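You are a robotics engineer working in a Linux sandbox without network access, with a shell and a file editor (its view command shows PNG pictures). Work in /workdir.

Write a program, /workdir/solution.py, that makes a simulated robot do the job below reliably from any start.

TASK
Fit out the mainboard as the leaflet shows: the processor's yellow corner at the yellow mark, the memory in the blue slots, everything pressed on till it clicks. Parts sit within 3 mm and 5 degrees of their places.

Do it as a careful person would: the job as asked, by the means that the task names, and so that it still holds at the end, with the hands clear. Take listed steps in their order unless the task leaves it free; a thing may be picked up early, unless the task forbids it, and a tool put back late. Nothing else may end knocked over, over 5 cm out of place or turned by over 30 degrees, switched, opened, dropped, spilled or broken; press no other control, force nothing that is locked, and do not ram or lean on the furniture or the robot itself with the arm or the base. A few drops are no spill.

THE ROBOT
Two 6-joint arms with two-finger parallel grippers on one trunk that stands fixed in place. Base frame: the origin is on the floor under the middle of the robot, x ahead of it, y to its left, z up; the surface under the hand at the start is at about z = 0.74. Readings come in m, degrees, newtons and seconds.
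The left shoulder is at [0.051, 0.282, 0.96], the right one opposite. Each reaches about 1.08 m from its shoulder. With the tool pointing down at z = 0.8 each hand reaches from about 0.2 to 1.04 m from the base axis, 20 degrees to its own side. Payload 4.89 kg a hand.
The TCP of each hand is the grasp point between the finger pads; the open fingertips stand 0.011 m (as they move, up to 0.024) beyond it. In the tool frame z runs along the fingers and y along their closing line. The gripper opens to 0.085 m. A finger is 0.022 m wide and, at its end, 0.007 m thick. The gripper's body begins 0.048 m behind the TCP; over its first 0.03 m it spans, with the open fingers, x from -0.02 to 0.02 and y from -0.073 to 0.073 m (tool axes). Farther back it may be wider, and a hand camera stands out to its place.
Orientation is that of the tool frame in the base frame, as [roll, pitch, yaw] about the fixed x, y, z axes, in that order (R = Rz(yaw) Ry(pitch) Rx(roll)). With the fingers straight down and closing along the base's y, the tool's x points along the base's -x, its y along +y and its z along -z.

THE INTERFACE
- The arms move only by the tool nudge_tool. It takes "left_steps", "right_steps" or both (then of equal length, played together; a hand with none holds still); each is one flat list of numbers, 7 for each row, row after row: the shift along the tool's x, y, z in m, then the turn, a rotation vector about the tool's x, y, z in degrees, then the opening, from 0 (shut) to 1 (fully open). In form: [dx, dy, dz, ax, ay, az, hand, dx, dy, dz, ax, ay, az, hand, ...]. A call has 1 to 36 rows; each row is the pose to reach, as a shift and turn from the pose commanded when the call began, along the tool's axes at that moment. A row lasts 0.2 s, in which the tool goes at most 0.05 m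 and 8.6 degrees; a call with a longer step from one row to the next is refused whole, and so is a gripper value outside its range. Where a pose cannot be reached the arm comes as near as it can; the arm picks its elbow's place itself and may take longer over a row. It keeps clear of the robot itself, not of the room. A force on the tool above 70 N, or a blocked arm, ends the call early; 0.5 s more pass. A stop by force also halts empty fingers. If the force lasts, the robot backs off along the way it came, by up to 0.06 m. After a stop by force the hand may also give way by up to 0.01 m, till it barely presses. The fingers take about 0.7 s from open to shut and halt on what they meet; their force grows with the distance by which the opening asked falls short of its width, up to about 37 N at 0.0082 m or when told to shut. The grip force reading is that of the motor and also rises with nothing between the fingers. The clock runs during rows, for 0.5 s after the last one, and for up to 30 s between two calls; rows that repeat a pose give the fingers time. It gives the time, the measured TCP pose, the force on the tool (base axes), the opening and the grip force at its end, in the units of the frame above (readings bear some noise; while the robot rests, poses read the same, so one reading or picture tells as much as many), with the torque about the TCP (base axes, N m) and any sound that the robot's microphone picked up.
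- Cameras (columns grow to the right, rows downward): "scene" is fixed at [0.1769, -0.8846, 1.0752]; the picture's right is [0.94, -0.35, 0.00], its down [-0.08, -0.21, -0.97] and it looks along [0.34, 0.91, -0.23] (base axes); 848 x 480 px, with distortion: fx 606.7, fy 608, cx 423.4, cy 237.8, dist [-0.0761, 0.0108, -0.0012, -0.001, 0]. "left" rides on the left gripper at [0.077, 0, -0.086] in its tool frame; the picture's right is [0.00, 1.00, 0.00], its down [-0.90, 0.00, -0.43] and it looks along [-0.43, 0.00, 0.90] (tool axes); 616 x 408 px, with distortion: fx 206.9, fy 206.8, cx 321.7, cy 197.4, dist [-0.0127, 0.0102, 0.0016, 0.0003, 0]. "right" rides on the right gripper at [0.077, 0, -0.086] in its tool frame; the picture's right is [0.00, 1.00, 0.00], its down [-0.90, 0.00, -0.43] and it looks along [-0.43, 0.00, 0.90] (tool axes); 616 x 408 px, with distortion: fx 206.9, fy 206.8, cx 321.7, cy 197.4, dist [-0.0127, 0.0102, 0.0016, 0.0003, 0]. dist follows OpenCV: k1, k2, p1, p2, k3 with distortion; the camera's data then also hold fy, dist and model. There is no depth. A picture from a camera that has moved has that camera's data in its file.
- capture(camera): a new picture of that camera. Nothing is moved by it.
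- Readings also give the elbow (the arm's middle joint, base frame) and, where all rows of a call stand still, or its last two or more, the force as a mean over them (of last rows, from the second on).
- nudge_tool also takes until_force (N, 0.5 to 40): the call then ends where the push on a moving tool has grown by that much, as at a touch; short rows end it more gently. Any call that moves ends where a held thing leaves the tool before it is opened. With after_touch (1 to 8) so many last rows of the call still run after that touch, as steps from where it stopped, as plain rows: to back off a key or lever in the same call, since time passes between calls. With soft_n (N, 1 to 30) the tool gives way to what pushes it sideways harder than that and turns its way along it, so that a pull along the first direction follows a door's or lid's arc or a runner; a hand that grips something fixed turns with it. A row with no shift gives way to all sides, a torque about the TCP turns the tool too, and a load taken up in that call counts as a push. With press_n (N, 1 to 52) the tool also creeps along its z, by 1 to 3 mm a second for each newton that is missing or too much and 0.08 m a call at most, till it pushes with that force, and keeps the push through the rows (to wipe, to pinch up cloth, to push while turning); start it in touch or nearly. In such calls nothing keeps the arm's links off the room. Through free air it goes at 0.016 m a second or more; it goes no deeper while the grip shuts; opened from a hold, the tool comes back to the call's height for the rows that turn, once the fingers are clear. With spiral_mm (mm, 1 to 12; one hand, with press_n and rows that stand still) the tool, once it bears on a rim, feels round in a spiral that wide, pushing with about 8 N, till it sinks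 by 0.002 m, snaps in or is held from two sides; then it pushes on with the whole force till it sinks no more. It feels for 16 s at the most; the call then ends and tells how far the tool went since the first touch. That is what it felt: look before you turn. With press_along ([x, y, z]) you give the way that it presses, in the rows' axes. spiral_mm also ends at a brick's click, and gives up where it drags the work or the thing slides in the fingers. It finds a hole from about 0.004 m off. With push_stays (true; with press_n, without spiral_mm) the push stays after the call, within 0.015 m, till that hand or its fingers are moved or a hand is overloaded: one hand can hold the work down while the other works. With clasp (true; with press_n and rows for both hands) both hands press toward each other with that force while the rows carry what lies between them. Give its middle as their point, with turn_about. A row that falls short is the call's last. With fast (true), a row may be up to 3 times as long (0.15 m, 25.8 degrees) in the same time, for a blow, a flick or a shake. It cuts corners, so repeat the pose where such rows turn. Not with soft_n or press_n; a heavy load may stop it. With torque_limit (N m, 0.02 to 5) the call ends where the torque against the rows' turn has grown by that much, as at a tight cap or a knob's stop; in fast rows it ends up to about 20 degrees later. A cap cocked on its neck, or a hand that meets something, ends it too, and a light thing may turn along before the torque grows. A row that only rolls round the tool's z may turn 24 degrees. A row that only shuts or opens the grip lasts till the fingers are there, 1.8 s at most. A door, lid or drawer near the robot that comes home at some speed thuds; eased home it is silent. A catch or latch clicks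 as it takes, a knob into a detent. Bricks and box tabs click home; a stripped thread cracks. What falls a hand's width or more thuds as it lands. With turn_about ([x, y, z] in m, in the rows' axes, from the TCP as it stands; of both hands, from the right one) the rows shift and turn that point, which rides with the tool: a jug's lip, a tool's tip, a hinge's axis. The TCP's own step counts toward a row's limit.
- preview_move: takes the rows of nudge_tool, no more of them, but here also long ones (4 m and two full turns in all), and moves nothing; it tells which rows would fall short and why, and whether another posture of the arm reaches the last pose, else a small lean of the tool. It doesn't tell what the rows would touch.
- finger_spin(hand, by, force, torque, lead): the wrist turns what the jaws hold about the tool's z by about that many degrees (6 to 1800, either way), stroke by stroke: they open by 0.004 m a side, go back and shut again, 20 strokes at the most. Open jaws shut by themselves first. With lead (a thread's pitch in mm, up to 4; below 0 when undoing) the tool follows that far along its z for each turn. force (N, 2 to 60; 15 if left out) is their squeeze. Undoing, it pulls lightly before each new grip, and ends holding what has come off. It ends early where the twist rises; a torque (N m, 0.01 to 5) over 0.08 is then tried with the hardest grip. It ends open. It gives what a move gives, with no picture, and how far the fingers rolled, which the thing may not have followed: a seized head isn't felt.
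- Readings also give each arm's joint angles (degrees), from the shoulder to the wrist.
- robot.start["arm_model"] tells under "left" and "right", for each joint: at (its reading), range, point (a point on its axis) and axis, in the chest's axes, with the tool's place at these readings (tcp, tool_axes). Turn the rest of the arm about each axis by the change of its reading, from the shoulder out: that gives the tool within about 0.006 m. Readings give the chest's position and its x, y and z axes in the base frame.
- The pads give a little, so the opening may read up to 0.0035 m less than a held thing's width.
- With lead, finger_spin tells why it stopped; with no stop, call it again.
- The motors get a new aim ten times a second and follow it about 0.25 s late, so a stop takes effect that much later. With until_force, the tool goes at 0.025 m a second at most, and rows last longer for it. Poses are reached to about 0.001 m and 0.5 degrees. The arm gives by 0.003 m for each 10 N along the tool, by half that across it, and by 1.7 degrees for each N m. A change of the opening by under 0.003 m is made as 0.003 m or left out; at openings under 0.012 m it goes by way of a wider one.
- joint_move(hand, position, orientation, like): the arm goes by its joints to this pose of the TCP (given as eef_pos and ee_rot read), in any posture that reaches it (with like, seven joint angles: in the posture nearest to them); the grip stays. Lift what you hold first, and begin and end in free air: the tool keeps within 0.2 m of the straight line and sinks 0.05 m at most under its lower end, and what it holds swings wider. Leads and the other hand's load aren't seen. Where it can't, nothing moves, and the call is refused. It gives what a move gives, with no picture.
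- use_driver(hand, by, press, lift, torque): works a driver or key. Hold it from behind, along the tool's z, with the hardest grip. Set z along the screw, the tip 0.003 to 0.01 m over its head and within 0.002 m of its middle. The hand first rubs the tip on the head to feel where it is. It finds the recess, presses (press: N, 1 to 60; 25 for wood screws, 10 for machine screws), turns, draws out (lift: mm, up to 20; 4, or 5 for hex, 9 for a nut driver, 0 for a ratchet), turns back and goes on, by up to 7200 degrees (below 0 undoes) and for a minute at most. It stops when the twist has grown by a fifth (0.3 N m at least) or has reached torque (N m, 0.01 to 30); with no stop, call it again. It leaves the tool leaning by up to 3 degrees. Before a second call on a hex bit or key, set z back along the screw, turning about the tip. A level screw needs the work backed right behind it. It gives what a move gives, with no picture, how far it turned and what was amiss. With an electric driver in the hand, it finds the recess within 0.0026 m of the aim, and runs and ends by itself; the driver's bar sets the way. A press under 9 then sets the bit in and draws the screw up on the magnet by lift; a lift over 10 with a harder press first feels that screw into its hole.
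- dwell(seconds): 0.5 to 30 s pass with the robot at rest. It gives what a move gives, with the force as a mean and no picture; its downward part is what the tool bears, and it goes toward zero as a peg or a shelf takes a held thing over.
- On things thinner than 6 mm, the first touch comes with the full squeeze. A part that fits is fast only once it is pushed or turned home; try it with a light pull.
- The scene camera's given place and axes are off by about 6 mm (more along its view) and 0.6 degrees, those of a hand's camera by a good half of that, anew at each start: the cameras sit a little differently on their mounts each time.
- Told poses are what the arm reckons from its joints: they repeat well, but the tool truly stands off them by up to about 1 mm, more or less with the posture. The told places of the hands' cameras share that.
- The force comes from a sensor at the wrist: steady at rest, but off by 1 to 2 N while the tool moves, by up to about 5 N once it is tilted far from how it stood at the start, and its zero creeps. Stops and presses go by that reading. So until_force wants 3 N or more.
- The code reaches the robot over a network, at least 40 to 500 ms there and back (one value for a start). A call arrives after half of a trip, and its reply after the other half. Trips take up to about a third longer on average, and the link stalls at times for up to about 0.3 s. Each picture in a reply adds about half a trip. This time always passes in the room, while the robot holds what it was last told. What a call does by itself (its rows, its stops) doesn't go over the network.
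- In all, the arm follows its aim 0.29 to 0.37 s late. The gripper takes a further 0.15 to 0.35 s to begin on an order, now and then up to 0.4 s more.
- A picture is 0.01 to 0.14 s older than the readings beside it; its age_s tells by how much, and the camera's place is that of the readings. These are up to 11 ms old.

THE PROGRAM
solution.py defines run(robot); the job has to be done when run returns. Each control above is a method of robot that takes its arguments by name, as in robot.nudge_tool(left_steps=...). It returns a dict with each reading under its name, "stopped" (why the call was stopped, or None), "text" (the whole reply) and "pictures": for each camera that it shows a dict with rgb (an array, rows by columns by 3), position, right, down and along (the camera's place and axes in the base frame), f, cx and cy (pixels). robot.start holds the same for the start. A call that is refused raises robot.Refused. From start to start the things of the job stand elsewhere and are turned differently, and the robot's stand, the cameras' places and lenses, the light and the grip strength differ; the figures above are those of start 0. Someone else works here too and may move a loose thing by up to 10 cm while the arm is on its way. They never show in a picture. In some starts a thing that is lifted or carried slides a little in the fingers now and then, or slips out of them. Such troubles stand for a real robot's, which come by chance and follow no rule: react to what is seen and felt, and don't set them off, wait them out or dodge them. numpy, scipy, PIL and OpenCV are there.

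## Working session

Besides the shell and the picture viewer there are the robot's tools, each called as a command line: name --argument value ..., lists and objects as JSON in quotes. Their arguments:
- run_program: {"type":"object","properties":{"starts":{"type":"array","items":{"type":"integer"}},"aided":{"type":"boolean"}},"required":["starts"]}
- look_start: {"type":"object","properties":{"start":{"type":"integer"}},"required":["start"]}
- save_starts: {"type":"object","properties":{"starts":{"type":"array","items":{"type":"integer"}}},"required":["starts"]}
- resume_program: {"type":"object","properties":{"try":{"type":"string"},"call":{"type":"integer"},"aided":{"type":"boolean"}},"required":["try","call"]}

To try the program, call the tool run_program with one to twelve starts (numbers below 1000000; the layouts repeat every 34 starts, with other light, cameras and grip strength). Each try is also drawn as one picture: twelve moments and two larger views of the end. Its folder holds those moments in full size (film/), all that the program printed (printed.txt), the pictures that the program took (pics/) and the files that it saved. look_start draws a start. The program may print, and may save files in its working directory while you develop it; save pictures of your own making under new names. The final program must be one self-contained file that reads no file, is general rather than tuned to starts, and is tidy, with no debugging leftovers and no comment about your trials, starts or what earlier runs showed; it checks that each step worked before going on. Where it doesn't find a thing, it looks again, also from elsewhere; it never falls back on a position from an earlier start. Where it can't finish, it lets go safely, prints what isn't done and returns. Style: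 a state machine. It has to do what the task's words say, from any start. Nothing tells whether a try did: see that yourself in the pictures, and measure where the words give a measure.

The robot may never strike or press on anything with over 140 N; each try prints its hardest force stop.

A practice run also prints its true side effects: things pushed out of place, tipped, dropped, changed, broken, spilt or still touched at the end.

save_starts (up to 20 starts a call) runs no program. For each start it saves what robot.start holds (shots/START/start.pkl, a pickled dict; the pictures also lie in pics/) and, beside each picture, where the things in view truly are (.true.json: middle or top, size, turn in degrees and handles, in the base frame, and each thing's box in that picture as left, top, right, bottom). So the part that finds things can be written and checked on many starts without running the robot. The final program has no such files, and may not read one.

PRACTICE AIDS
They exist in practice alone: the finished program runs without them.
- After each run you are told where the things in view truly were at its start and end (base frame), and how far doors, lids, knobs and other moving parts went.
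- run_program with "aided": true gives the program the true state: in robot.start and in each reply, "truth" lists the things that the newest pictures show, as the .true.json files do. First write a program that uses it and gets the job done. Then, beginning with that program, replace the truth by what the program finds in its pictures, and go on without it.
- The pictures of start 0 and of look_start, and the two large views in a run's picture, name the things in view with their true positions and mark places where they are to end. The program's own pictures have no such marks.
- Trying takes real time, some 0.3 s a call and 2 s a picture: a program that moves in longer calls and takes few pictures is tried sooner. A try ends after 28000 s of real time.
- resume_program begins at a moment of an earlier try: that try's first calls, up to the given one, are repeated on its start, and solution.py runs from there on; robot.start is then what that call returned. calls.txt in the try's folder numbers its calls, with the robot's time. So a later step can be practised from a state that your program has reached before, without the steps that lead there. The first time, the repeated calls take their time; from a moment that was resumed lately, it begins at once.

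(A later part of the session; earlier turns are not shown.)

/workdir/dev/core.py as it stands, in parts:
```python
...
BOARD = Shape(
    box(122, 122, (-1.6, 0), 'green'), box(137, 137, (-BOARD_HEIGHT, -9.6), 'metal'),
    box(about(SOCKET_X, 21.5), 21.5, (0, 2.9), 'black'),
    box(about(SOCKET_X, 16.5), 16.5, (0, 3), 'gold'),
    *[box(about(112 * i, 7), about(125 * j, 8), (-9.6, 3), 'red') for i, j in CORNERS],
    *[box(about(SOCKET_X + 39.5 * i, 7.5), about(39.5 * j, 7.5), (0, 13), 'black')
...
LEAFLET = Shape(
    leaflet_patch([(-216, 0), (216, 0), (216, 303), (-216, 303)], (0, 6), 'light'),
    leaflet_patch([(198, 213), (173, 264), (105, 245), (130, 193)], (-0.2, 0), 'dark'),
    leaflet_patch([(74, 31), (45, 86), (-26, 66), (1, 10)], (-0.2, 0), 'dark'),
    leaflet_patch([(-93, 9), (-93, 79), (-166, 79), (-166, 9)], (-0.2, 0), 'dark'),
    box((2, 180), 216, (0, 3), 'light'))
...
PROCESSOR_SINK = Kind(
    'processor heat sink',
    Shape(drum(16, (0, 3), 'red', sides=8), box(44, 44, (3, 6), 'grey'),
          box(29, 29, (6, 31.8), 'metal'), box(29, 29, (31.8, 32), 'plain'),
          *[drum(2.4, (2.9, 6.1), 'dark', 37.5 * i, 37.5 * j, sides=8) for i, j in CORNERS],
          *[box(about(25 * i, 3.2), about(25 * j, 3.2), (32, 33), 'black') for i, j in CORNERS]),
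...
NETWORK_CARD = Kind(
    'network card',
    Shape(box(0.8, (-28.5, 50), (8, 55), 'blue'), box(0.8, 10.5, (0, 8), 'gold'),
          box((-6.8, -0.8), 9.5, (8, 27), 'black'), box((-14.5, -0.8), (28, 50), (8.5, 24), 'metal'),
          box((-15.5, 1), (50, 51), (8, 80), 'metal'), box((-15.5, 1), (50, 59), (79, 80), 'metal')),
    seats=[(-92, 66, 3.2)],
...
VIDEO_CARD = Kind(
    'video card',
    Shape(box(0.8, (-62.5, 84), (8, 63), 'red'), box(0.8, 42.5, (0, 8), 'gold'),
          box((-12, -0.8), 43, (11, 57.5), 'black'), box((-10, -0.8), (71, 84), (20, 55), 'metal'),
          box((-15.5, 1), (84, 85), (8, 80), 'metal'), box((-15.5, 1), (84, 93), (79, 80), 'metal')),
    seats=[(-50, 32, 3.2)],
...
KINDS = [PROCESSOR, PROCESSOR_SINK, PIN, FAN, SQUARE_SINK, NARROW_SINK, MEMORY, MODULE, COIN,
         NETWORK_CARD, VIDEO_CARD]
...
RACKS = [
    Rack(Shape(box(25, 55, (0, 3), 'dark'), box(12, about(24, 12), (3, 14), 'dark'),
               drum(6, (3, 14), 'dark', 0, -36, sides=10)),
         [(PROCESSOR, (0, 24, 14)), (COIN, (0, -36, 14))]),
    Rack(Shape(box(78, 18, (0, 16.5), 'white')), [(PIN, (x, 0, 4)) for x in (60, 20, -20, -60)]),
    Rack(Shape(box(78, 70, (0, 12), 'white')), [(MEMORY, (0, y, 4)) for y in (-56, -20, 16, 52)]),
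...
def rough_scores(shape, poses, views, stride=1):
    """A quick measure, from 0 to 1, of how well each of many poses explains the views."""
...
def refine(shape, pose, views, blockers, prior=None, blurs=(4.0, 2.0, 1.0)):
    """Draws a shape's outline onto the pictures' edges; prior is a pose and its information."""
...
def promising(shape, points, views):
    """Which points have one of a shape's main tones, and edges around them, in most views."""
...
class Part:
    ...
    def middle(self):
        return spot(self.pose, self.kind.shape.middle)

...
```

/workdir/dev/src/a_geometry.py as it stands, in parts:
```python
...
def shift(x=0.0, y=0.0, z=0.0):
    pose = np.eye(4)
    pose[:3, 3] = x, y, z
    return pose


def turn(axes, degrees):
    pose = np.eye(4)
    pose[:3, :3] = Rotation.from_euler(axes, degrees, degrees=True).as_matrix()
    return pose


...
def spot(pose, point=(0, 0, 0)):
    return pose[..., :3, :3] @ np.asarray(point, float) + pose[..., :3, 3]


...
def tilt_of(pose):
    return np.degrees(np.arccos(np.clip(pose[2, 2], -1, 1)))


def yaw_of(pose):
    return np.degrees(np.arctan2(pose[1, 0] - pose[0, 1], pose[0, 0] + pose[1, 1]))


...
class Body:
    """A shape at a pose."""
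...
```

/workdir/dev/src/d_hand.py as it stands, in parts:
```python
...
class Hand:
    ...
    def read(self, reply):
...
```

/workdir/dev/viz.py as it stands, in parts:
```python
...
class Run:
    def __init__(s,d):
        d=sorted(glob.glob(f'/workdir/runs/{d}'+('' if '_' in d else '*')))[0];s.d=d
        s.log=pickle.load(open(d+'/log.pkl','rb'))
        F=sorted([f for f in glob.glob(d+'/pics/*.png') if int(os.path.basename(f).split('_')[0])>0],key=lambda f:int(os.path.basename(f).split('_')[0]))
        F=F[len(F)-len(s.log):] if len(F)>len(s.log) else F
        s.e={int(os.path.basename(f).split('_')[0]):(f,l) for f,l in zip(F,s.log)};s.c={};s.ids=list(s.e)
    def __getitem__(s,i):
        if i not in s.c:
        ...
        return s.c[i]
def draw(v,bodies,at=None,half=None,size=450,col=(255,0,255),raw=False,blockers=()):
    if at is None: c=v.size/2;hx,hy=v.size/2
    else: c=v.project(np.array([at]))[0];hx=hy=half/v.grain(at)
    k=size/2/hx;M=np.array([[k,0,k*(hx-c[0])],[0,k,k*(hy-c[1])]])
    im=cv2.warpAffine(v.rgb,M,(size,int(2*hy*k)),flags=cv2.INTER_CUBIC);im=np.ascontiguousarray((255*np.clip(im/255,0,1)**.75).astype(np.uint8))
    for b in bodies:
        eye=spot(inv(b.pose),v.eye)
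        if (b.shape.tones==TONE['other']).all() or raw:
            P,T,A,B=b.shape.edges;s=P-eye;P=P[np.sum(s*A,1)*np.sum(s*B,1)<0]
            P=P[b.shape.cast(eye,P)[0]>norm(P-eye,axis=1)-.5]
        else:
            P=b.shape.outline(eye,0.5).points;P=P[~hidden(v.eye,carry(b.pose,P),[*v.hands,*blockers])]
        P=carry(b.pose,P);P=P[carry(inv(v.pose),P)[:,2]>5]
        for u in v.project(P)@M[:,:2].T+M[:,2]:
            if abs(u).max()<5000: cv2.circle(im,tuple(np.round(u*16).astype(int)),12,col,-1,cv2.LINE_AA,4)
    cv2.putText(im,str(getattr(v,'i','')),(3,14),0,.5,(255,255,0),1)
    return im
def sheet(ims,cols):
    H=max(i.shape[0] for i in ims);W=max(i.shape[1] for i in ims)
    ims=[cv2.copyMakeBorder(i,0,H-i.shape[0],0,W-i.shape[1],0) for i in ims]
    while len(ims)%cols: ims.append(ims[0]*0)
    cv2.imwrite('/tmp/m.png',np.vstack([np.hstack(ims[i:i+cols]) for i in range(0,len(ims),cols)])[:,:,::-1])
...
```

run_program --starts '[0,1,4,11,13,14,17,18,19,20,27,32]' --aided true

```text
start 0: the program ran to its end; ended at 203 s after 155 calls; force stops 0; side effects: none; picture: runs/010_start0/film.png
truly, at the start (base frame, m): processor middle [0.366, -0.167, 0.754], turned -91.0 degrees; processor heat sink middle [0.583, -0.16, 0.758], turned 150.0 degrees; coin cell middle [0.363, -0.209, 0.756], turned -90.0 degrees; push pin middle [0.473, -0.275, 0.762], turned -90.0 degrees; push pin middle [0.513, -0.275, 0.762], turned -90.0 degrees; push pin middle [0.553, -0.275, 0.762], turned -90.0 degrees; push pin middle [0.593, -0.275, 0.762], turned -90.0 degrees; cooler fan middle [0.716, -0.299, 0.747], turned 120.0 degrees; memory stick middle [0.573, 0.369, 0.76], turned -90.0 degrees; memory stick middle [0.573, 0.333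, 0.76], turned -90.0 degrees; memory stick middle [0.573, 0.297, 0.76], turned -90.0 degrees; memory stick middle [0.573, 0.261, 0.76], turned -90.0 degrees; red video card middle [0.424, 0.323, 0.784], turned -90.0 degrees; blue network card middle [0.366, 0.335, 0.784], turned -90.0 degrees; security module middle [0.368, 0.247, 0.757], turned -90.0 degrees; narrow heat sink middle [0.331, 0.135, 0.752], turned 97.0 degrees
truly, at the end (base frame, m): processor middle [0.366, -0.167, 0.754], turned -91.0 degrees; processor heat sink middle [0.583, -0.16, 0.758], turned 150.0 degrees; coin cell middle [0.363, -0.209, 0.756], turned -90.0 degrees; push pin middle [0.473, -0.275, 0.762], turned -90.0 degrees; push pin middle [0.513, -0.275, 0.762], turned -90.0 degrees; push pin middle [0.553, -0.275, 0.762], turned -90.0 degrees; push pin middle [0.593, -0.275, 0.762], turned -90.0 degrees; cooler fan middle [0.716, -0.299, 0.747], turned 120.0 degrees; memory stick middle [0.573, 0.369, 0.76], turned -90.0 degrees; memory stick middle [0.573, 0.333, 0.76], turned -90.0 degrees; memory stick middle [0.573, 0.297, 0.76], turned -90.0 degrees; memory stick middle [0.573, 0.261, 0.76], turned -90.0 degrees; red video card middle [0.424, 0.323, 0.784], turned -90.0 degrees; blue network card middle [0.366, 0.335, 0.784], turned -90.0 degrees; security module middle [0.368, 0.247, 0.757], turned -90.0 degrees; narrow heat sink middle [0.331, 0.135, 0.752], turned 97.0 degrees
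board [508.5  60.9 760.7] 0.11336421075751389 0.1839206673486526
[78, 77, 82, 70, 73, 70] [512.4  60.2 760.6]
[72, 77, 77, 72, 77, 70] [513.4  60.4 760.2]
['blue network card', 'red video card']

start 1: the program ran to its end; ended at 207 s after 155 calls; force stops 0; side effects: none; picture: runs/010_start1/film.png
truly, at the start (base frame, m): processor middle [0.558, -0.193, 0.756], turned -82.0 degrees; processor heat sink middle [0.986, -0.231, 0.758], turned -56.0 degrees; coin cell middle [0.563, -0.259, 0.756], turned -90.0 degrees; push pin middle [0.673, -0.325, 0.762], turned -90.0 degrees; push pin middle [0.713, -0.325, 0.762], turned -90.0 degrees; push pin middle [0.753, -0.325, 0.762], turned -90.0 degrees; push pin middle [0.793, -0.325, 0.762], turned -90.0 degrees; cooler fan middle [0.802, -0.226, 0.747], turned 1.0 degrees; memory stick middle [0.773, 0.319, 0.76], turned -90.0 degrees; memory stick middle [0.773, 0.283, 0.76], turned -90.0 degrees; memory stick middle [0.773, 0.247, 0.76], turned -90.0 degrees; memory stick middle [0.773, 0.211, 0.76], turned -90.0 degrees; red video card middle [0.624, 0.273, 0.784], turned -90.0 degrees; blue network card middle [0.566, 0.285, 0.784], turned -90.0 degrees; security module middle [0.568, 0.197, 0.757], turned -90.0 degrees; narrow heat sink middle [0.547, -0.016, 0.752], turned 91.0 degrees
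truly, at the end (base frame, m): processor middle [0.558, -0.193, 0.756], turned -82.0 degrees; processor heat sink middle [0.986, -0.231, 0.758], turned -56.0 degrees; coin cell middle [0.563, -0.259, 0.756], turned -90.0 degrees; push pin middle [0.673, -0.325, 0.762], turned -90.0 degrees; push pin middle [0.713, -0.325, 0.762], turned -90.0 degrees; push pin middle [0.753, -0.325, 0.762], turned -90.0 degrees; push pin middle [0.793, -0.325, 0.762], turned -90.0 degrees; cooler fan middle [0.802, -0.226, 0.747], turned 1.0 degrees; memory stick middle [0.773, 0.319, 0.76], turned -90.0 degrees; memory stick middle [0.773, 0.283, 0.76], turned -90.0 degrees; memory stick middle [0.773, 0.247, 0.76], turned -90.0 degrees; memory stick middle [0.773, 0.211, 0.76], turned -90.0 degrees; red video card middle [0.624, 0.273, 0.784], turned -90.0 degrees; blue network card middle [0.566, 0.285, 0.784], turned -90.0 degrees; security module middle [0.568, 0.197, 0.757], turned -90.0 degrees; narrow heat sink middle [0.547, -0.016, 0.752], turned 91.0 degrees
board [714.    6.9 760. ] 0.06964945286653398 0.23173074622546425
[84, 84, 89, 73, 76, 76] [712.8   9.1 761.1]
[75, 79, 78, 75, 72, 70] [712.8  10.  760.5]
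['blue network card', 'red video card']

start 4: the program ran to its end; ended at 203 s after 155 calls; force stops 0; side effects: none; picture: runs/010_start4/film.png
truly, at the start (base frame, m): processor middle [0.412, -0.149, 0.756], turned -84.0 degrees; processor heat sink middle [0.572, -0.141, 0.758], turned 101.0 degrees; coin cell middle [0.413, -0.209, 0.756], turned -90.0 degrees; push pin middle [0.523, -0.275, 0.762], turned -90.0 degrees; push pin middle [0.563, -0.275, 0.762], turned -90.0 degrees; push pin middle [0.603, -0.275, 0.762], turned -90.0 degrees; push pin middle [0.643, -0.275, 0.762], turned -90.0 degrees; cooler fan middle [0.735, -0.249, 0.747], turned 143.0 degrees; memory stick middle [0.623, 0.369, 0.76], turned -90.0 degrees; memory stick middle [0.623, 0.333, 0.76], turned -90.0 degrees; memory stick middle [0.623, 0.297, 0.76], turned -90.0 degrees; memory stick middle [0.623, 0.261, 0.76], turned -90.0 degrees; red video card middle [0.474, 0.323, 0.784], turned -90.0 degrees; blue network card middle [0.416, 0.335, 0.784], turned -90.0 degrees; security module middle [0.418, 0.247, 0.757], turned -90.0 degrees; narrow heat sink middle [0.364, 0.217, 0.752], turned 117.0 degrees
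truly, at the end (base frame, m): processor middle [0.412, -0.149, 0.756], turned -84.0 degrees; processor heat sink middle [0.572, -0.141, 0.758], turned 101.0 degrees; coin cell middle [0.413, -0.209, 0.756], turned -90.0 degrees; push pin middle [0.523, -0.275, 0.762], turned -90.0 degrees; push pin middle [0.563, -0.275, 0.762], turned -90.0 degrees; push pin middle [0.603, -0.275, 0.762], turned -90.0 degrees; push pin middle [0.643, -0.275, 0.762], turned -90.0 degrees; cooler fan middle [0.735, -0.249, 0.747], turned 143.0 degrees; memory stick middle [0.623, 0.369, 0.76], turned -90.0 degrees; memory stick middle [0.623, 0.333, 0.76], turned -90.0 degrees; memory stick middle [0.623, 0.297, 0.76], turned -90.0 degrees; memory stick middle [0.623, 0.261, 0.76], turned -90.0 degrees; red video card middle [0.474, 0.323, 0.784], turned -90.0 degrees; blue network card middle [0.416, 0.335, 0.784], turned -90.0 degrees; security module middle [0.418, 0.247, 0.757], turned -90.0 degrees; narrow heat sink middle [0.364, 0.217, 0.752], turned 117.0 degrees
board [559.9  54.2 762.9] -0.3378503490917172 0.17062194941259767
[83, 31, 83, 69, 19, 70] [562.9  59.4 760.6]
[73, 82, 76, 74, 15, 73] [563.4  59.  760.8]
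['blue network card', 'red video card']

start 11: the program crashed; ended at 36 s after 17 calls; force stops 0; side effects: none; picture: runs/010_start11/film.png
truly, at the start (base frame, m): processor middle [0.513, -0.249, 0.756], turned -90.0 degrees; processor heat sink middle [0.726, -0.271, 0.758], turned -88.0 degrees; coin cell middle [0.511, -0.297, 0.751], turned -97.0 degrees; push pin middle [0.623, -0.375, 0.762], turned -90.0 degrees; push pin middle [0.663, -0.375, 0.762], turned -90.0 degrees; push pin middle [0.703, -0.375, 0.762], turned -90.0 degrees; push pin middle [0.743, -0.375, 0.762], turned -90.0 degrees; cooler fan middle [0.615, -0.277, 0.747], turned -105.0 degrees; memory stick middle [0.723, 0.269, 0.76], turned -90.0 degrees; memory stick middle [0.723, 0.233, 0.76], turned -90.0 degrees; memory stick middle [0.723, 0.197, 0.76], turned -90.0 degrees; memory stick middle [0.723, 0.161, 0.76], turned -90.0 degrees; red video card middle [0.574, 0.223, 0.784], turned -90.0 degrees; blue network card middle [0.516, 0.235, 0.784], turned -90.0 degrees; security module middle [0.518, 0.147, 0.757], turned -90.0 degrees; narrow heat sink middle [0.498, -0.103, 0.752], turned 132.0 degrees
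truly, at the end (base frame, m): processor middle [0.513, -0.249, 0.756], turned -90.0 degrees; processor heat sink middle [0.726, -0.271, 0.758], turned -88.0 degrees; coin cell middle [0.511, -0.297, 0.751], turned -97.0 degrees; push pin middle [0.623, -0.375, 0.762], turned -90.0 degrees; push pin middle [0.663, -0.375, 0.762], turned -90.0 degrees; push pin middle [0.703, -0.375, 0.762], turned -90.0 degrees; push pin middle [0.743, -0.375, 0.762], turned -90.0 degrees; cooler fan middle [0.615, -0.277, 0.747], turned -105.0 degrees; memory stick middle [0.723, 0.269, 0.76], turned -90.0 degrees; memory stick middle [0.723, 0.233, 0.76], turned -90.0 degrees; memory stick middle [0.723, 0.197, 0.76], turned -90.0 degrees; memory stick middle [0.723, 0.161, 0.76], turned -90.0 degrees; red video card middle [0.574, 0.223, 0.784], turned -90.0 degrees; blue network card middle [0.516, 0.235, 0.784], turned -90.0 degrees; security module middle [0.518, 0.147, 0.757], turned -90.0 degrees; narrow heat sink middle [0.498, -0.103, 0.752], turned 132.0 degrees
board [668.  -57.4 758. ] 10.775712564609586 0.036683389046306344
Traceback (most recent call last):
  File "solution.py", line 1174, in run
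    H.mount,b=calibrate(vs,board);bs.append(b)
              ~~~~~~~~~^^^^^^^^^^
  File "solution.py", line 1026, in calibrate
    raise Setback('the mainboard is not seen well enough')
<run_path>.Setback: the mainboard is not seen well enough

start 13: the program ran to its end; ended at 197 s after 163 calls; force stops 0; side effects: none; picture: runs/010_start13/film.png
truly, at the start (base frame, m): processor middle [0.519, -0.25, 0.756], turned -97.0 degrees; processor heat sink middle [0.689, -0.264, 0.758], turned -166.0 degrees; coin cell middle [0.513, -0.309, 0.756], turned -90.0 degrees; push pin middle [0.623, -0.375, 0.762], turned -90.0 degrees; push pin middle [0.663, -0.375, 0.762], turned -90.0 degrees; push pin middle [0.703, -0.375, 0.762], turned -90.0 degrees; push pin middle [0.743, -0.375, 0.762], turned -90.0 degrees; cooler fan middle [0.811, -0.292, 0.747], turned 112.0 degrees; memory stick middle [0.723, 0.269, 0.76], turned -90.0 degrees; memory stick middle [0.723, 0.233, 0.76], turned -90.0 degrees; memory stick middle [0.723, 0.197, 0.76], turned -90.0 degrees; memory stick middle [0.723, 0.161, 0.76], turned -90.0 degrees; red video card middle [0.574, 0.223, 0.784], turned -90.0 degrees; blue network card middle [0.516, 0.235, 0.784], turned -90.0 degrees; security module middle [0.518, 0.147, 0.757], turned -90.0 degrees; narrow heat sink middle [0.519, 0.03, 0.752], turned -89.0 degrees
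truly, at the end (base frame, m): processor middle [0.519, -0.25, 0.756], turned -97.0 degrees; processor heat sink middle [0.689, -0.264, 0.758], turned -166.0 degrees; coin cell middle [0.513, -0.309, 0.756], turned -90.0 degrees; push pin middle [0.623, -0.375, 0.762], turned -90.0 degrees; push pin middle [0.663, -0.375, 0.762], turned -90.0 degrees; push pin middle [0.703, -0.375, 0.762], turned -90.0 degrees; push pin middle [0.743, -0.375, 0.762], turned -90.0 degrees; cooler fan middle [0.811, -0.292, 0.747], turned 112.0 degrees; memory stick middle [0.723, 0.269, 0.76], turned -90.0 degrees; memory stick middle [0.723, 0.233, 0.76], turned -90.0 degrees; memory stick middle [0.723, 0.197, 0.76], turned -90.0 degrees; memory stick middle [0.723, 0.161, 0.76], turned -90.0 degrees; red video card middle [0.574, 0.223, 0.784], turned -90.0 degrees; blue network card middle [0.516, 0.235, 0.784], turned -90.0 degrees; security module middle [0.518, 0.147, 0.757], turned -90.0 degrees; narrow heat sink middle [0.519, 0.03, 0.752], turned -89.0 degrees
board [665.2 -44.7 765. ] -0.22456449889153587 0.3168418270181336
[79, 81, 85, 69, 72, 70] [663.5 -40.3 761.2]
[75, 83, 77, 70, 71, 74] [663.9 -40.3 760.1]
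['blue network card', 'red video card']

start 14: the program ran to its end; ended at 216 s after 155 calls; force stops 0; side effects: none; picture: runs/010_start14/film.png
truly, at the start (base frame, m): processor middle [0.46, -0.113, 0.755], turned -90.0 degrees; processor heat sink middle [0.654, -0.092, 0.758], turned -144.0 degrees; coin cell middle [0.463, -0.159, 0.756], turned -90.0 degrees; push pin middle [0.573, -0.225, 0.762], turned -90.0 degrees; push pin middle [0.613, -0.225, 0.762], turned -90.0 degrees; push pin middle [0.653, -0.225, 0.762], turned -90.0 degrees; push pin middle [0.693, -0.225, 0.762], turned -90.0 degrees; cooler fan middle [0.799, -0.227, 0.747], turned -8.0 degrees; memory stick middle [0.673, 0.419, 0.76], turned -90.0 degrees; memory stick middle [0.673, 0.383, 0.76], turned -90.0 degrees; memory stick middle [0.673, 0.347, 0.76], turned -90.0 degrees; memory stick middle [0.673, 0.311, 0.76], turned -90.0 degrees; red video card middle [0.524, 0.373, 0.784], turned -90.0 degrees; blue network card middle [0.466, 0.385, 0.784], turned -90.0 degrees; security module middle [0.468, 0.297, 0.757], turned -90.0 degrees; narrow heat sink middle [0.446, 0.135, 0.752], turned -165.0 degrees
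truly, at the end (base frame, m): processor middle [0.46, -0.113, 0.755], turned -90.0 degrees; processor heat sink middle [0.654, -0.092, 0.758], turned -144.0 degrees; coin cell middle [0.463, -0.159, 0.756], turned -90.0 degrees; push pin middle [0.573, -0.225, 0.762], turned -90.0 degrees; push pin middle [0.613, -0.225, 0.762], turned -90.0 degrees; push pin middle [0.653, -0.225, 0.762], turned -90.0 degrees; push pin middle [0.693, -0.225, 0.762], turned -90.0 degrees; cooler fan middle [0.799, -0.227, 0.747], turned -8.0 degrees; memory stick middle [0.673, 0.419, 0.76], turned -90.0 degrees; memory stick middle [0.673, 0.383, 0.76], turned -90.0 degrees; memory stick middle [0.673, 0.347, 0.76], turned -90.0 degrees; memory stick middle [0.673, 0.311, 0.76], turned -90.0 degrees; red video card middle [0.524, 0.373, 0.784], turned -90.0 degrees; blue network card middle [0.466, 0.385, 0.784], turned -90.0 degrees; security module middle [0.468, 0.297, 0.757], turned -90.0 degrees; narrow heat sink middle [0.439, 0.234, 0.752], turned -151.0 degrees
board [613.8 107.1 755.3] -0.02346101584975135 0.294692495994186
[80, 83, 87, 71, 13, 73] [612.5 110.3 760.8]
[76, 81, 87, 72, 77, 76] [613.4 110.  760.7]
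['blue network card', 'red video card']

start 17: the program crashed; ended at 54 s after 20 calls; force stops 0; side effects: none; picture: runs/010_start17/film.png
truly, at the start (base frame, m): processor middle [0.466, -0.2, 0.756], turned -102.0 degrees; processor heat sink middle [0.597, -0.192, 0.758], turned 116.0 degrees; coin cell middle [0.437, -0.253, 0.745], turned -104.0 degrees; push pin middle [0.573, -0.325, 0.762], turned -90.0 degrees; push pin middle [0.613, -0.325, 0.762], turned -90.0 degrees; push pin middle [0.653, -0.325, 0.762], turned -90.0 degrees; push pin middle [0.693, -0.325, 0.762], turned -90.0 degrees; cooler fan middle [0.746, -0.165, 0.747], turned -92.0 degrees; memory stick middle [0.673, 0.319, 0.76], turned -90.0 degrees; memory stick middle [0.673, 0.283, 0.76], turned -90.0 degrees; memory stick middle [0.673, 0.247, 0.76], turned -90.0 degrees; memory stick middle [0.673, 0.211, 0.76], turned -90.0 degrees; red video card middle [0.524, 0.273, 0.784], turned -90.0 degrees; blue network card middle [0.466, 0.285, 0.784], turned -90.0 degrees; security module middle [0.468, 0.197, 0.757], turned -90.0 degrees; narrow heat sink middle [0.478, 0.396, 0.752], turned 57.0 degrees
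truly, at the end (base frame, m): processor middle [0.466, -0.2, 0.756], turned -102.0 degrees; processor heat sink middle [0.597, -0.192, 0.758], turned 116.0 degrees; coin cell middle [0.437, -0.253, 0.745], turned -104.0 degrees; push pin middle [0.573, -0.325, 0.762], turned -90.0 degrees; push pin middle [0.613, -0.325, 0.762], turned -90.0 degrees; push pin middle [0.653, -0.325, 0.762], turned -90.0 degrees; push pin middle [0.693, -0.325, 0.762], turned -90.0 degrees; cooler fan middle [0.746, -0.165, 0.747], turned -92.0 degrees; memory stick middle [0.673, 0.319, 0.76], turned -90.0 degrees; memory stick middle [0.673, 0.283, 0.76], turned -90.0 degrees; memory stick middle [0.673, 0.247, 0.76], turned -90.0 degrees; memory stick middle [0.673, 0.211, 0.76], turned -90.0 degrees; red video card middle [0.524, 0.273, 0.784], turned -90.0 degrees; blue network card middle [0.466, 0.285, 0.784], turned -90.0 degrees; security module middle [0.468, 0.197, 0.757], turned -90.0 degrees; narrow heat sink middle [0.478, 0.396, 0.752], turned 57.0 degrees
board [670.9   8.8 760.5] -167.24064616511887 0.036773376740746856
Traceback (most recent call last):
  File "solution.py", line 1174, in run
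    H.mount,b=calibrate(vs,board);bs.append(b)
              ~~~~~~~~~^^^^^^^^^^
  File "solution.py", line 1026, in calibrate
    raise Setback('the mainboard is not seen well enough')
<run_path>.Setback: the mainboard is not seen well enough

start 18: the program ran to its end; ended at 185 s after 155 calls; force stops 0; side effects: none; picture: runs/010_start18/film.png
truly, at the start (base frame, m): processor middle [0.566, -0.109, 0.756], turned -91.0 degrees; processor heat sink middle [0.699, -0.137, 0.758], turned 24.0 degrees; coin cell middle [0.553, -0.157, 0.752], turned -100.0 degrees; push pin middle [0.673, -0.225, 0.762], turned -90.0 degrees; push pin middle [0.713, -0.225, 0.762], turned -90.0 degrees; push pin middle [0.753, -0.225, 0.762], turned -90.0 degrees; push pin middle [0.793, -0.225, 0.762], turned -90.0 degrees; cooler fan middle [0.817, -0.107, 0.747], turned -180.0 degrees; memory stick middle [0.773, 0.419, 0.76], turned -90.0 degrees; memory stick middle [0.773, 0.383, 0.76], turned -90.0 degrees; memory stick middle [0.773, 0.347, 0.76], turned -90.0 degrees; memory stick middle [0.773, 0.311, 0.76], turned -90.0 degrees; red video card middle [0.624, 0.373, 0.784], turned -90.0 degrees; blue network card middle [0.566, 0.385, 0.784], turned -90.0 degrees; security module middle [0.568, 0.297, 0.757], turned -90.0 degrees; narrow heat sink middle [0.516, 0.367, 0.752], turned 33.0 degrees
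truly, at the end (base frame, m): processor middle [0.566, -0.109, 0.756], turned -91.0 degrees; processor heat sink middle [0.699, -0.137, 0.758], turned 24.0 degrees; coin cell middle [0.553, -0.157, 0.752], turned -100.0 degrees; push pin middle [0.673, -0.225, 0.762], turned -90.0 degrees; push pin middle [0.713, -0.225, 0.762], turned -90.0 degrees; push pin middle [0.753, -0.225, 0.762], turned -90.0 degrees; push pin middle [0.793, -0.225, 0.762], turned -90.0 degrees; cooler fan middle [0.817, -0.107, 0.747], turned -180.0 degrees; memory stick middle [0.773, 0.419, 0.76], turned -90.0 degrees; memory stick middle [0.773, 0.383, 0.76], turned -90.0 degrees; memory stick middle [0.773, 0.347, 0.76], turned -90.0 degrees; memory stick middle [0.773, 0.311, 0.76], turned -90.0 degrees; red video card middle [0.624, 0.373, 0.784], turned -90.0 degrees; blue network card middle [0.566, 0.385, 0.784], turned -90.0 degrees; security module middle [0.568, 0.297, 0.757], turned -90.0 degrees; narrow heat sink middle [0.516, 0.367, 0.752], turned 33.0 degrees
board [715.5 110.  757.6] -0.2737073741877744 0.20698173915990795
[79, 82, 87, 69, 73, 70] [712.9 109.8 761.5]
[78, 81, 79, 70, 78, 71] [712.8 111.  760.2]
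['blue network card', 'red video card']

start 19: the program ran to its end; ended at 260 s after 155 calls; force stops 0; side effects: none; picture: runs/010_start19/film.png
truly, at the start (base frame, m): processor middle [0.416, -0.263, 0.755], turned -91.0 degrees; processor heat sink middle [0.532, -0.241, 0.758], turned -123.0 degrees; coin cell middle [0.413, -0.309, 0.756], turned -90.0 degrees; push pin middle [0.523, -0.375, 0.762], turned -90.0 degrees; push pin middle [0.563, -0.375, 0.762], turned -90.0 degrees; push pin middle [0.603, -0.375, 0.762], turned -90.0 degrees; push pin middle [0.643, -0.375, 0.762], turned -90.0 degrees; cooler fan middle [0.66, -0.278, 0.747], turned -163.0 degrees; memory stick middle [0.623, 0.269, 0.76], turned -90.0 degrees; memory stick middle [0.623, 0.233, 0.76], turned -90.0 degrees; memory stick middle [0.623, 0.197, 0.76], turned -90.0 degrees; memory stick middle [0.623, 0.161, 0.76], turned -90.0 degrees; red video card middle [0.474, 0.223, 0.784], turned -90.0 degrees; blue network card middle [0.416, 0.235, 0.784], turned -90.0 degrees; security module middle [0.418, 0.147, 0.757], turned -90.0 degrees; narrow heat sink middle [0.577, 0.113, 0.752], turned 178.0 degrees
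truly, at the end (base frame, m): processor middle [0.416, -0.263, 0.755], turned -91.0 degrees; processor heat sink middle [0.532, -0.241, 0.758], turned -123.0 degrees; coin cell middle [0.413, -0.309, 0.756], turned -90.0 degrees; push pin middle [0.523, -0.375, 0.762], turned -90.0 degrees; push pin middle [0.563, -0.375, 0.762], turned -90.0 degrees; push pin middle [0.603, -0.375, 0.762], turned -90.0 degrees; push pin middle [0.643, -0.375, 0.762], turned -90.0 degrees; cooler fan middle [0.66, -0.278, 0.747], turned -163.0 degrees; memory stick middle [0.623, 0.269, 0.76], turned -90.0 degrees; memory stick middle [0.623, 0.233, 0.76], turned -90.0 degrees; memory stick middle [0.623, 0.197, 0.76], turned -90.0 degrees; memory stick middle [0.623, 0.161, 0.76], turned -90.0 degrees; red video card middle [0.474, 0.223, 0.784], turned -90.0 degrees; blue network card middle [0.416, 0.235, 0.784], turned -90.0 degrees; security module middle [0.418, 0.147, 0.757], turned -90.0 degrees; narrow heat sink middle [0.577, 0.113, 0.752], turned 178.0 degrees
board [556.6 -34.9 765. ] 0.3747682458700405 0.16242816821379233
[83, 81, 86, 78, 71, 69] [563.  -40.3 760.8]
[74, 75, 76, 73, 64, 70] [562.8 -40.  760.5]
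['blue network card', 'red video card']

start 20: the program ran to its end; ended at 223 s after 163 calls; force stops 0; side effects: none; picture: runs/010_start20/film.png
truly, at the start (base frame, m): processor middle [0.464, -0.152, 0.756], turned -86.0 degrees; processor heat sink middle [0.609, -0.158, 0.758], turned -103.0 degrees; coin cell middle [0.463, -0.209, 0.756], turned -90.0 degrees; push pin middle [0.573, -0.275, 0.762], turned -90.0 degrees; push pin middle [0.613, -0.275, 0.762], turned -90.0 degrees; push pin middle [0.653, -0.275, 0.762], turned -90.0 degrees; push pin middle [0.693, -0.275, 0.762], turned -90.0 degrees; cooler fan middle [0.776, -0.2, 0.747], turned 46.0 degrees; memory stick middle [0.673, 0.369, 0.76], turned -90.0 degrees; memory stick middle [0.673, 0.333, 0.76], turned -90.0 degrees; memory stick middle [0.673, 0.297, 0.76], turned -90.0 degrees; memory stick middle [0.673, 0.261, 0.76], turned -90.0 degrees; red video card middle [0.524, 0.323, 0.784], turned -90.0 degrees; blue network card middle [0.466, 0.335, 0.784], turned -90.0 degrees; security module middle [0.468, 0.247, 0.757], turned -90.0 degrees; narrow heat sink middle [0.497, 0.463, 0.752], turned -174.0 degrees
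truly, at the end (base frame, m): processor middle [0.464, -0.152, 0.756], turned -86.0 degrees; processor heat sink middle [0.609, -0.158, 0.758], turned -103.0 degrees; coin cell middle [0.463, -0.209, 0.756], turned -90.0 degrees; push pin middle [0.573, -0.275, 0.762], turned -90.0 degrees; push pin middle [0.613, -0.275, 0.762], turned -90.0 degrees; push pin middle [0.653, -0.275, 0.762], turned -90.0 degrees; push pin middle [0.693, -0.275, 0.762], turned -90.0 degrees; cooler fan middle [0.776, -0.2, 0.747], turned 46.0 degrees; memory stick middle [0.673, 0.369, 0.76], turned -90.0 degrees; memory stick middle [0.673, 0.333, 0.76], turned -90.0 degrees; memory stick middle [0.673, 0.297, 0.76], turned -90.0 degrees; memory stick middle [0.673, 0.261, 0.76], turned -90.0 degrees; red video card middle [0.502, 0.35, 0.758], turned -92.0 degrees; blue network card middle [0.466, 0.335, 0.784], turned -91.0 degrees; security module middle [0.468, 0.247, 0.757], turned -90.0 degrees; narrow heat sink middle [0.497, 0.463, 0.752], turned -174.0 degrees
board [608.5  61.9 760.1] -0.14286658827358126 0.26364567237024644
[81, 81, 84, 72, 77, 75] [612.9  60.  761. ]
[75, 80, 76, 72, 77, 75] [612.8  60.1 760.4]
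['blue network card', 'red video card']

start 27: the program ran to its end; ended at 195 s after 155 calls; force stops 0; side effects: none; picture: runs/010_start27/film.png
truly, at the start (base frame, m): processor middle [0.563, -0.099, 0.756], turned -90.0 degrees; processor heat sink middle [0.722, -0.105, 0.758], turned -16.0 degrees; coin cell middle [0.563, -0.159, 0.756], turned -90.0 degrees; push pin middle [0.673, -0.225, 0.762], turned -90.0 degrees; push pin middle [0.713, -0.225, 0.762], turned -90.0 degrees; push pin middle [0.753, -0.225, 0.762], turned -90.0 degrees; push pin middle [0.793, -0.225, 0.762], turned -90.0 degrees; cooler fan middle [0.85, -0.149, 0.747], turned -41.0 degrees; memory stick middle [0.773, 0.419, 0.76], turned -90.0 degrees; memory stick middle [0.773, 0.383, 0.76], turned -90.0 degrees; memory stick middle [0.773, 0.347, 0.76], turned -90.0 degrees; memory stick middle [0.773, 0.311, 0.76], turned -90.0 degrees; red video card middle [0.624, 0.373, 0.784], turned -90.0 degrees; blue network card middle [0.566, 0.385, 0.784], turned -90.0 degrees; security module middle [0.568, 0.297, 0.757], turned -90.0 degrees; narrow heat sink middle [0.77, 0.284, 0.752], turned -9.0 degrees
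truly, at the end (base frame, m): processor middle [0.563, -0.099, 0.756], turned -90.0 degrees; processor heat sink middle [0.722, -0.105, 0.758], turned -16.0 degrees; coin cell middle [0.563, -0.159, 0.756], turned -90.0 degrees; push pin middle [0.673, -0.225, 0.762], turned -90.0 degrees; push pin middle [0.713, -0.225, 0.762], turned -90.0 degrees; push pin middle [0.753, -0.225, 0.762], turned -90.0 degrees; push pin middle [0.793, -0.225, 0.762], turned -90.0 degrees; cooler fan middle [0.85, -0.149, 0.747], turned -41.0 degrees; memory stick middle [0.773, 0.419, 0.76], turned -90.0 degrees; memory stick middle [0.773, 0.383, 0.76], turned -90.0 degrees; memory stick middle [0.773, 0.347, 0.76], turned -90.0 degrees; memory stick middle [0.773, 0.311, 0.76], turned -90.0 degrees; red video card middle [0.624, 0.373, 0.784], turned -90.0 degrees; blue network card middle [0.566, 0.385, 0.784], turned -90.0 degrees; security module middle [0.568, 0.297, 0.757], turned -90.0 degrees; narrow heat sink middle [0.77, 0.284, 0.752], turned -9.0 degrees
board [712.9 104.7 764. ] 0.08516649611753006 0.18454275820382546
[78, 84, 87, 70, 78, 74] [712.9 110.2 760.8]
[75, 82, 80, 73, 75, 70] [712.5 110.2 760.8]
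['blue network card', 'red video card']

start 32: the program ran to its end; ended at 218 s after 163 calls; force stops 0; side effects: none; picture: runs/010_start32/film.png
truly, at the start (base frame, m): processor middle [0.563, -0.299, 0.756], turned -90.0 degrees; processor heat sink middle [0.689, -0.312, 0.758], turned -79.0 degrees; coin cell middle [0.563, -0.359, 0.756], turned -90.0 degrees; push pin middle [0.673, -0.425, 0.762], turned -90.0 degrees; push pin middle [0.713, -0.425, 0.762], turned -90.0 degrees; push pin middle [0.753, -0.425, 0.762], turned -90.0 degrees; push pin middle [0.793, -0.425, 0.762], turned -90.0 degrees; cooler fan middle [0.921, -0.435, 0.747], turned 137.0 degrees; memory stick middle [0.773, 0.219, 0.76], turned -90.0 degrees; memory stick middle [0.773, 0.183, 0.76], turned -90.0 degrees; memory stick middle [0.773, 0.147, 0.76], turned -90.0 degrees; memory stick middle [0.773, 0.111, 0.76], turned -90.0 degrees; red video card middle [0.624, 0.173, 0.784], turned -90.0 degrees; blue network card middle [0.566, 0.185, 0.784], turned -90.0 degrees; security module middle [0.568, 0.097, 0.757], turned -90.0 degrees; narrow heat sink middle [0.634, 0.282, 0.752], turned 13.0 degrees
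truly, at the end (base frame, m): processor middle [0.563, -0.299, 0.756], turned -90.0 degrees; processor heat sink middle [0.689, -0.312, 0.758], turned -79.0 degrees; coin cell middle [0.563, -0.359, 0.756], turned -90.0 degrees; push pin middle [0.673, -0.425, 0.762], turned -90.0 degrees; push pin middle [0.713, -0.425, 0.762], turned -90.0 degrees; push pin middle [0.753, -0.425, 0.762], turned -90.0 degrees; push pin middle [0.793, -0.425, 0.762], turned -90.0 degrees; cooler fan middle [0.921, -0.435, 0.747], turned 137.0 degrees; memory stick middle [0.773, 0.219, 0.76], turned -90.0 degrees; memory stick middle [0.773, 0.183, 0.76], turned -90.0 degrees; memory stick middle [0.773, 0.147, 0.76], turned -90.0 degrees; memory stick middle [0.773, 0.111, 0.76], turned -90.0 degrees; red video card middle [0.624, 0.173, 0.784], turned -90.0 degrees; blue network card middle [0.566, 0.185, 0.784], turned -90.0 degrees; security module middle [0.568, 0.097, 0.757], turned -90.0 degrees; narrow heat sink middle [0.712, 0.298, 0.752], turned 13.0 degrees
board [715.4 -89.3 761.6] 0.15747699360985792 0.2540563537696418
[18, 14, 82, 72, 76, 79] [713.3 -88.9 760.5]
[77, 81, 82, 71, 75, 72] [713.2 -90.7 760.3]
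['blue network card', 'red video card']
```

```bash
cd /workdir/dev; python3 - <<'EOF'
s=open('viz.py').read()
s=s.replace("""        F=F[len(F)-len(s.log):] if len(F)>len(s.log) else F
""","""        F=F[len(F)-len(s.log):] if len(F)>len(s.log) else F
        s.name=d.split('start')[-1]
""").replace("""def draw(""","""    def tag(s,t,side=None): return [s[i] for i in s.ids if s.e[i][1]['tag']==t and side in(None,s.e[i][1]['side'])]
def runs(p): return [Run(os.path.basename(d)) for d in sorted(glob.glob(f'/workdir/runs/{p}_*'),key=lambda d:int(d.split('start')[-1]))]
SHAPES=[BOARD,LEAFLET]+[r.shape for r in RACKS]
import time
def draw(""")
open('viz.py','w').write(s)
EOF
./py <<'EOF'
ims=[]
for n in (11,17):
    R=Run(f'010_start{n}');ims+=[draw(v,[],size=500) for v in R.tag('first')]
R=Run('010_start20');print([(i,R.e[i][1]['tag'][:6]) for i in R.ids if R.e[i][1]['side']=='left'][13:])
for t in ['narrow heat sink','red video card']: ims+=[draw(v,[],size=500) for v in R.tag(t)][:5]
sheet(ims[:12],4)
EOF
```

```text
[(75, 'memory'), (77, 'memory'), (79, 'memory'), (84, 'securi'), (87, 'securi'), (89, 'securi'), (94, 'narrow'), (96, 'narrow'), (99, 'narrow'), (104, 'narrow'), (106, 'narrow'), (108, 'narrow')]
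```

View /tmp/m.png

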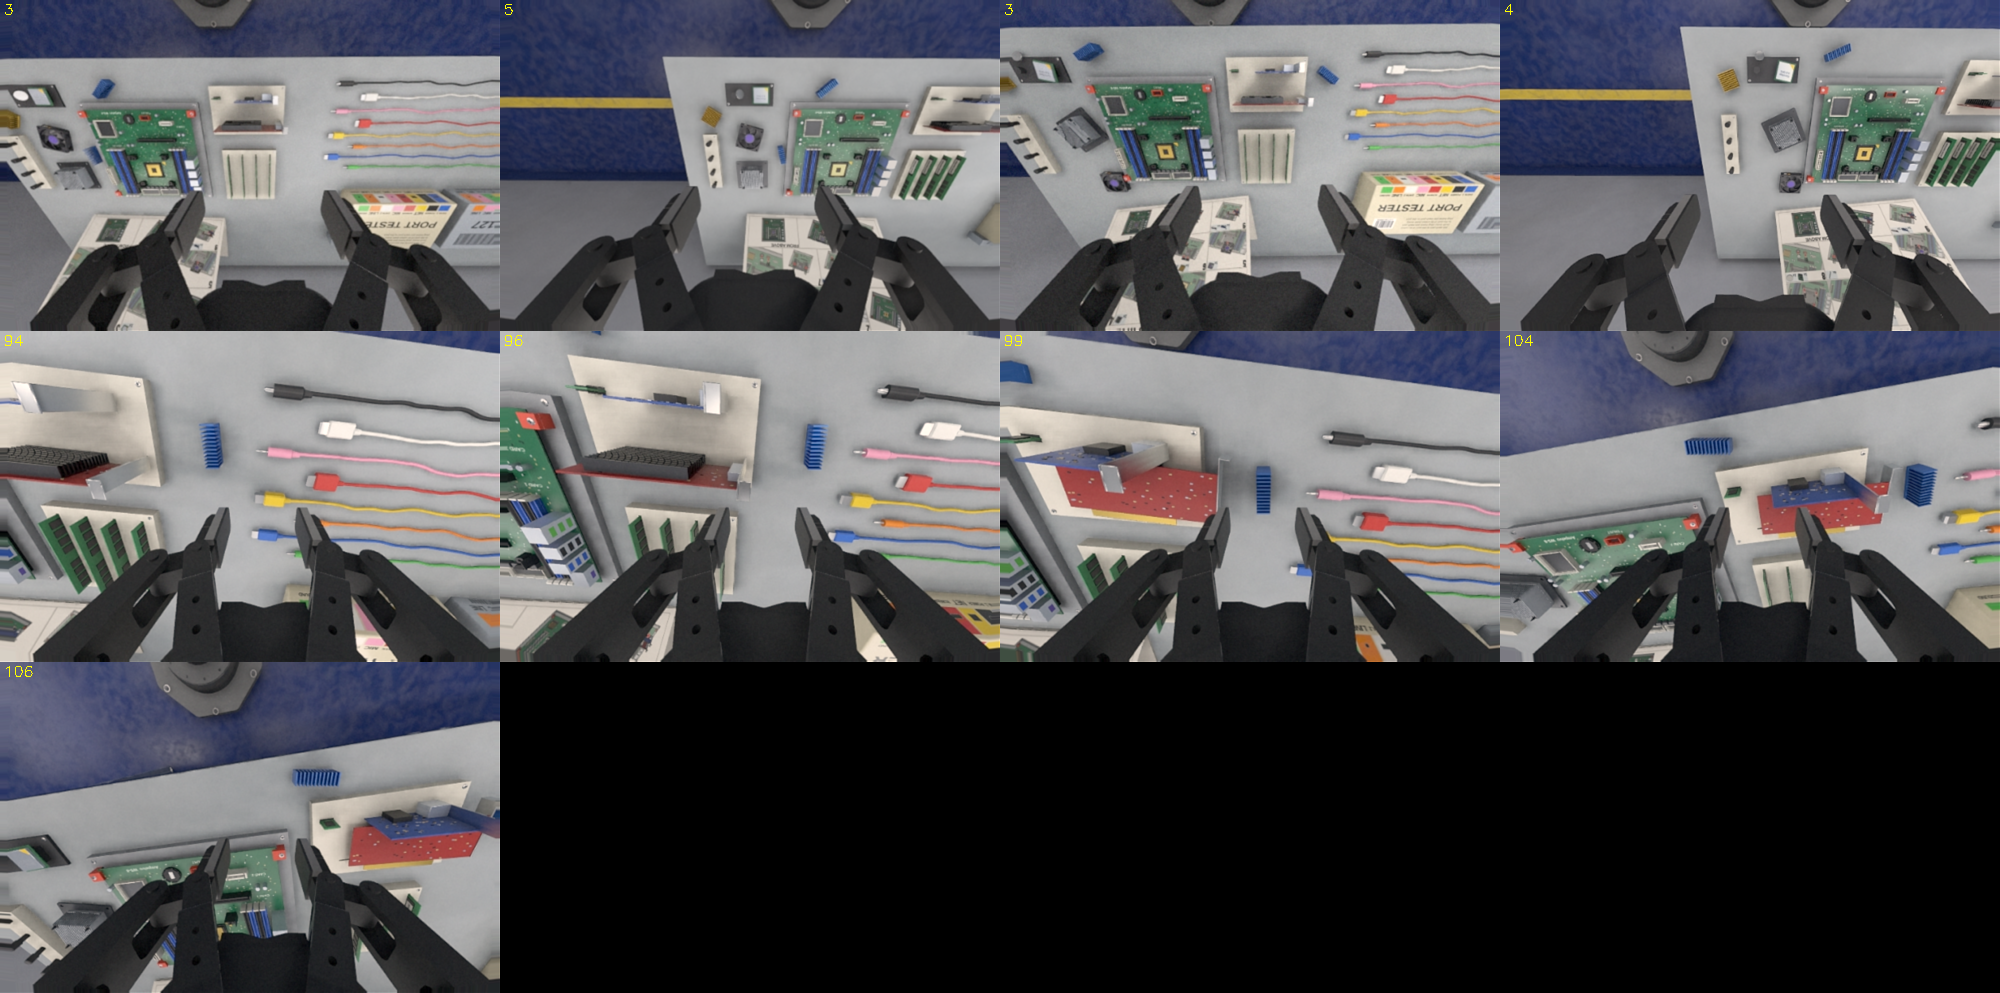

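```bash
cd /workdir/dev; cat >> viz.py <<'EOF'
NAMES={k.name:k for k in KINDS};NAMES['blue network card']=NETWORK_CARD;NAMES['red video card']=VIDEO_CARD
def tpose(t):
    k=NAMES[t['name']];P=turn('z',t['yaw']+90);m=k.shape.middle.copy()
    if k is PROCESSOR_SINK: m[2]=18
    return shift(*(np.array(t['centre'])*1e3-spot(P,m)))@P
def truths(vs):
    T=[]
    for v in vs:
        for t in v.l['truth'] or []:
            if t['name'] in NAMES and not any(t['name']==u['name'] and norm(np.subtract(t['centre'],u['centre']))<.008 for u in T): T.append(t)
    return [(NAMES[t['name']],tpose(t),t['tilt']) for t in T]
RPOS=[(-150,-234),(20,-336),(60,256),(-115,255)]
def tboard(R):
    P=[p for k,p,_ in truths([R[i] for i in R.ids[:2]]) if k is VIDEO_CARD]
    c=[t for i in R.ids[:2] for t in R.e[i][1]['truth'] if t['name']=='red video card'][0]['centre']
    return shift(c[0]*1e3+89,c[1]*1e3-262.8,759.6)
def tfix(R):
    b=tboard(R);return [Body(BOARD,b)]+[Body(r.shape,b@shift(*p,-19.6)) for r,p in zip(RACKS,RPOS)]
def err(k,p,q):
    n=max(k.symmetry,k.lookalikes);d=spot(p,k.shape.middle)-spot(q,k.shape.middle)
    return np.r_[d,tilt_of(p),(yaw_of(p)-yaw_of(q)+180/n)%(360/n)-180/n]
EOF
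./py <<'EOF'
import collections
C=collections.Counter()
for d in glob.glob('../runs/010_*/pv.pkl'):
    for side,p,ok,r in pickle.load(open(d,'rb')):
        tx=[l for l in r['text'].split('\n') if not l.startswith(('left_','right_','chest','time','left joints','right joints'))]
        good='short' not in ' '.join(tx) or 'none' in ' '.join(tx)
        C[ok,good]+=1
        if C[ok,good]==1 or (ok and not good): print(side,spot(p).round(),round(yaw_of(p)),round(np.degrees(np.arcsin(-p[2,0]))),ok,list(r)[:4] if C[ok,good]==1 else '',' '.join(tx)[:230])
        elif not ok and good: print('   conservative',side,spot(p).round(),round(yaw_of(p)),round(np.degrees(np.arcsin(-p[2,0]))))
print(C)
for n in (11,17):
    R=Run(f'010_start{n}');vs=R.tag('first');b=tboard(R)
    print(rough_scores(BOARD,np.array([b@shift(d)@turn('z',a) for d in(0,4,8,14) for a in (0,4,8)]),vs))
    print(promising(BOARD,np.array([spot(b@shift(x,y),BOARD.middle) for x in(-20,0,20) for y in (-20,0,20)]),vs))
    print(refine(BOARD,b,vs,[])[1])
print([k.name for k,_,_ in truths(Run('010_start0').tag('survey'))])
EOF
```

```text
left [ 532. -121.  943.] 45 0 True ['stopped', 'text', 'every row is in reach'] every row is in reach
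left [866. 106. 933.] 61 45 False ['stopped', 'text', 'left hand would fall short'] left hand would fall short: row 1 (row 1: joint 3 at its end (1 is at the shoulder); short by 0.01 m and 2.0 degrees; no clear posture reaches the last pose from here; it does with the tool turned by [-5.0, -9.0, 11.0] degrees abo
left [814. -46. 844.] -125 -45 False ['stopped', 'text', 'every row is in reach'] every row is in reach
   conservative right [626. 129. 940.] -19 45
right [597. 154. 768.] -35 -60 True ['stopped', 'text', 'right hand would fall short'] right hand would fall short: row 1 (row 1: the arm would meet the robot's body; short by 0.012 m and 2.0 degrees; no clear posture reaches the last pose from here; it does with the tool turned by [-6.0, 4.0, -13.0] degrees about t
   conservative right [446. -59. 863.] -122 -60
   conservative left [ 306. -134.  840.] 101 -60
   conservative right [526.  83. 940.] -129 45
   conservative right [ 904. -216.  915.] -71 45
   conservative left [886.  29. 846.] -116 30
   conservative left [373. 386. 888.] -131 -45
   conservative right [ 521. -132.  921.] -130 -60
right [ 300. -411.  862.] 63 -30 True  right hand would fall short: row 1 (row 1: the arm would meet the robot's body; short by 0.043 m and 8.0 degrees; no clear posture reaches the last pose from here; it does with the tool turned by [-13.0, 7.0, 0.0] degrees about th
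Counter({(True, True): 217, (False, False): 52, (False, True): 9, (True, False): 2})
[0.32 0.25 0.21 0.34 0.25 0.19 0.24 0.21 0.17 0.19 0.17 0.21]
[ True  True  True  True  True  True  True False False]
0.2578275773341291
[0.39 0.32 0.28 0.35 0.31 0.29 0.3  0.3  0.28 0.25 0.23 0.24]
[ True  True  True  True  True  True False False  True]
0.2897040147991248
['processor', 'processor heat sink', 'coin cell', 'push pin', 'push pin', 'push pin', 'push pin', 'cooler fan', 'memory stick', 'memory stick', 'memory stick', 'memory stick', 'video card', 'network card', 'security module', 'narrow heat sink']
```

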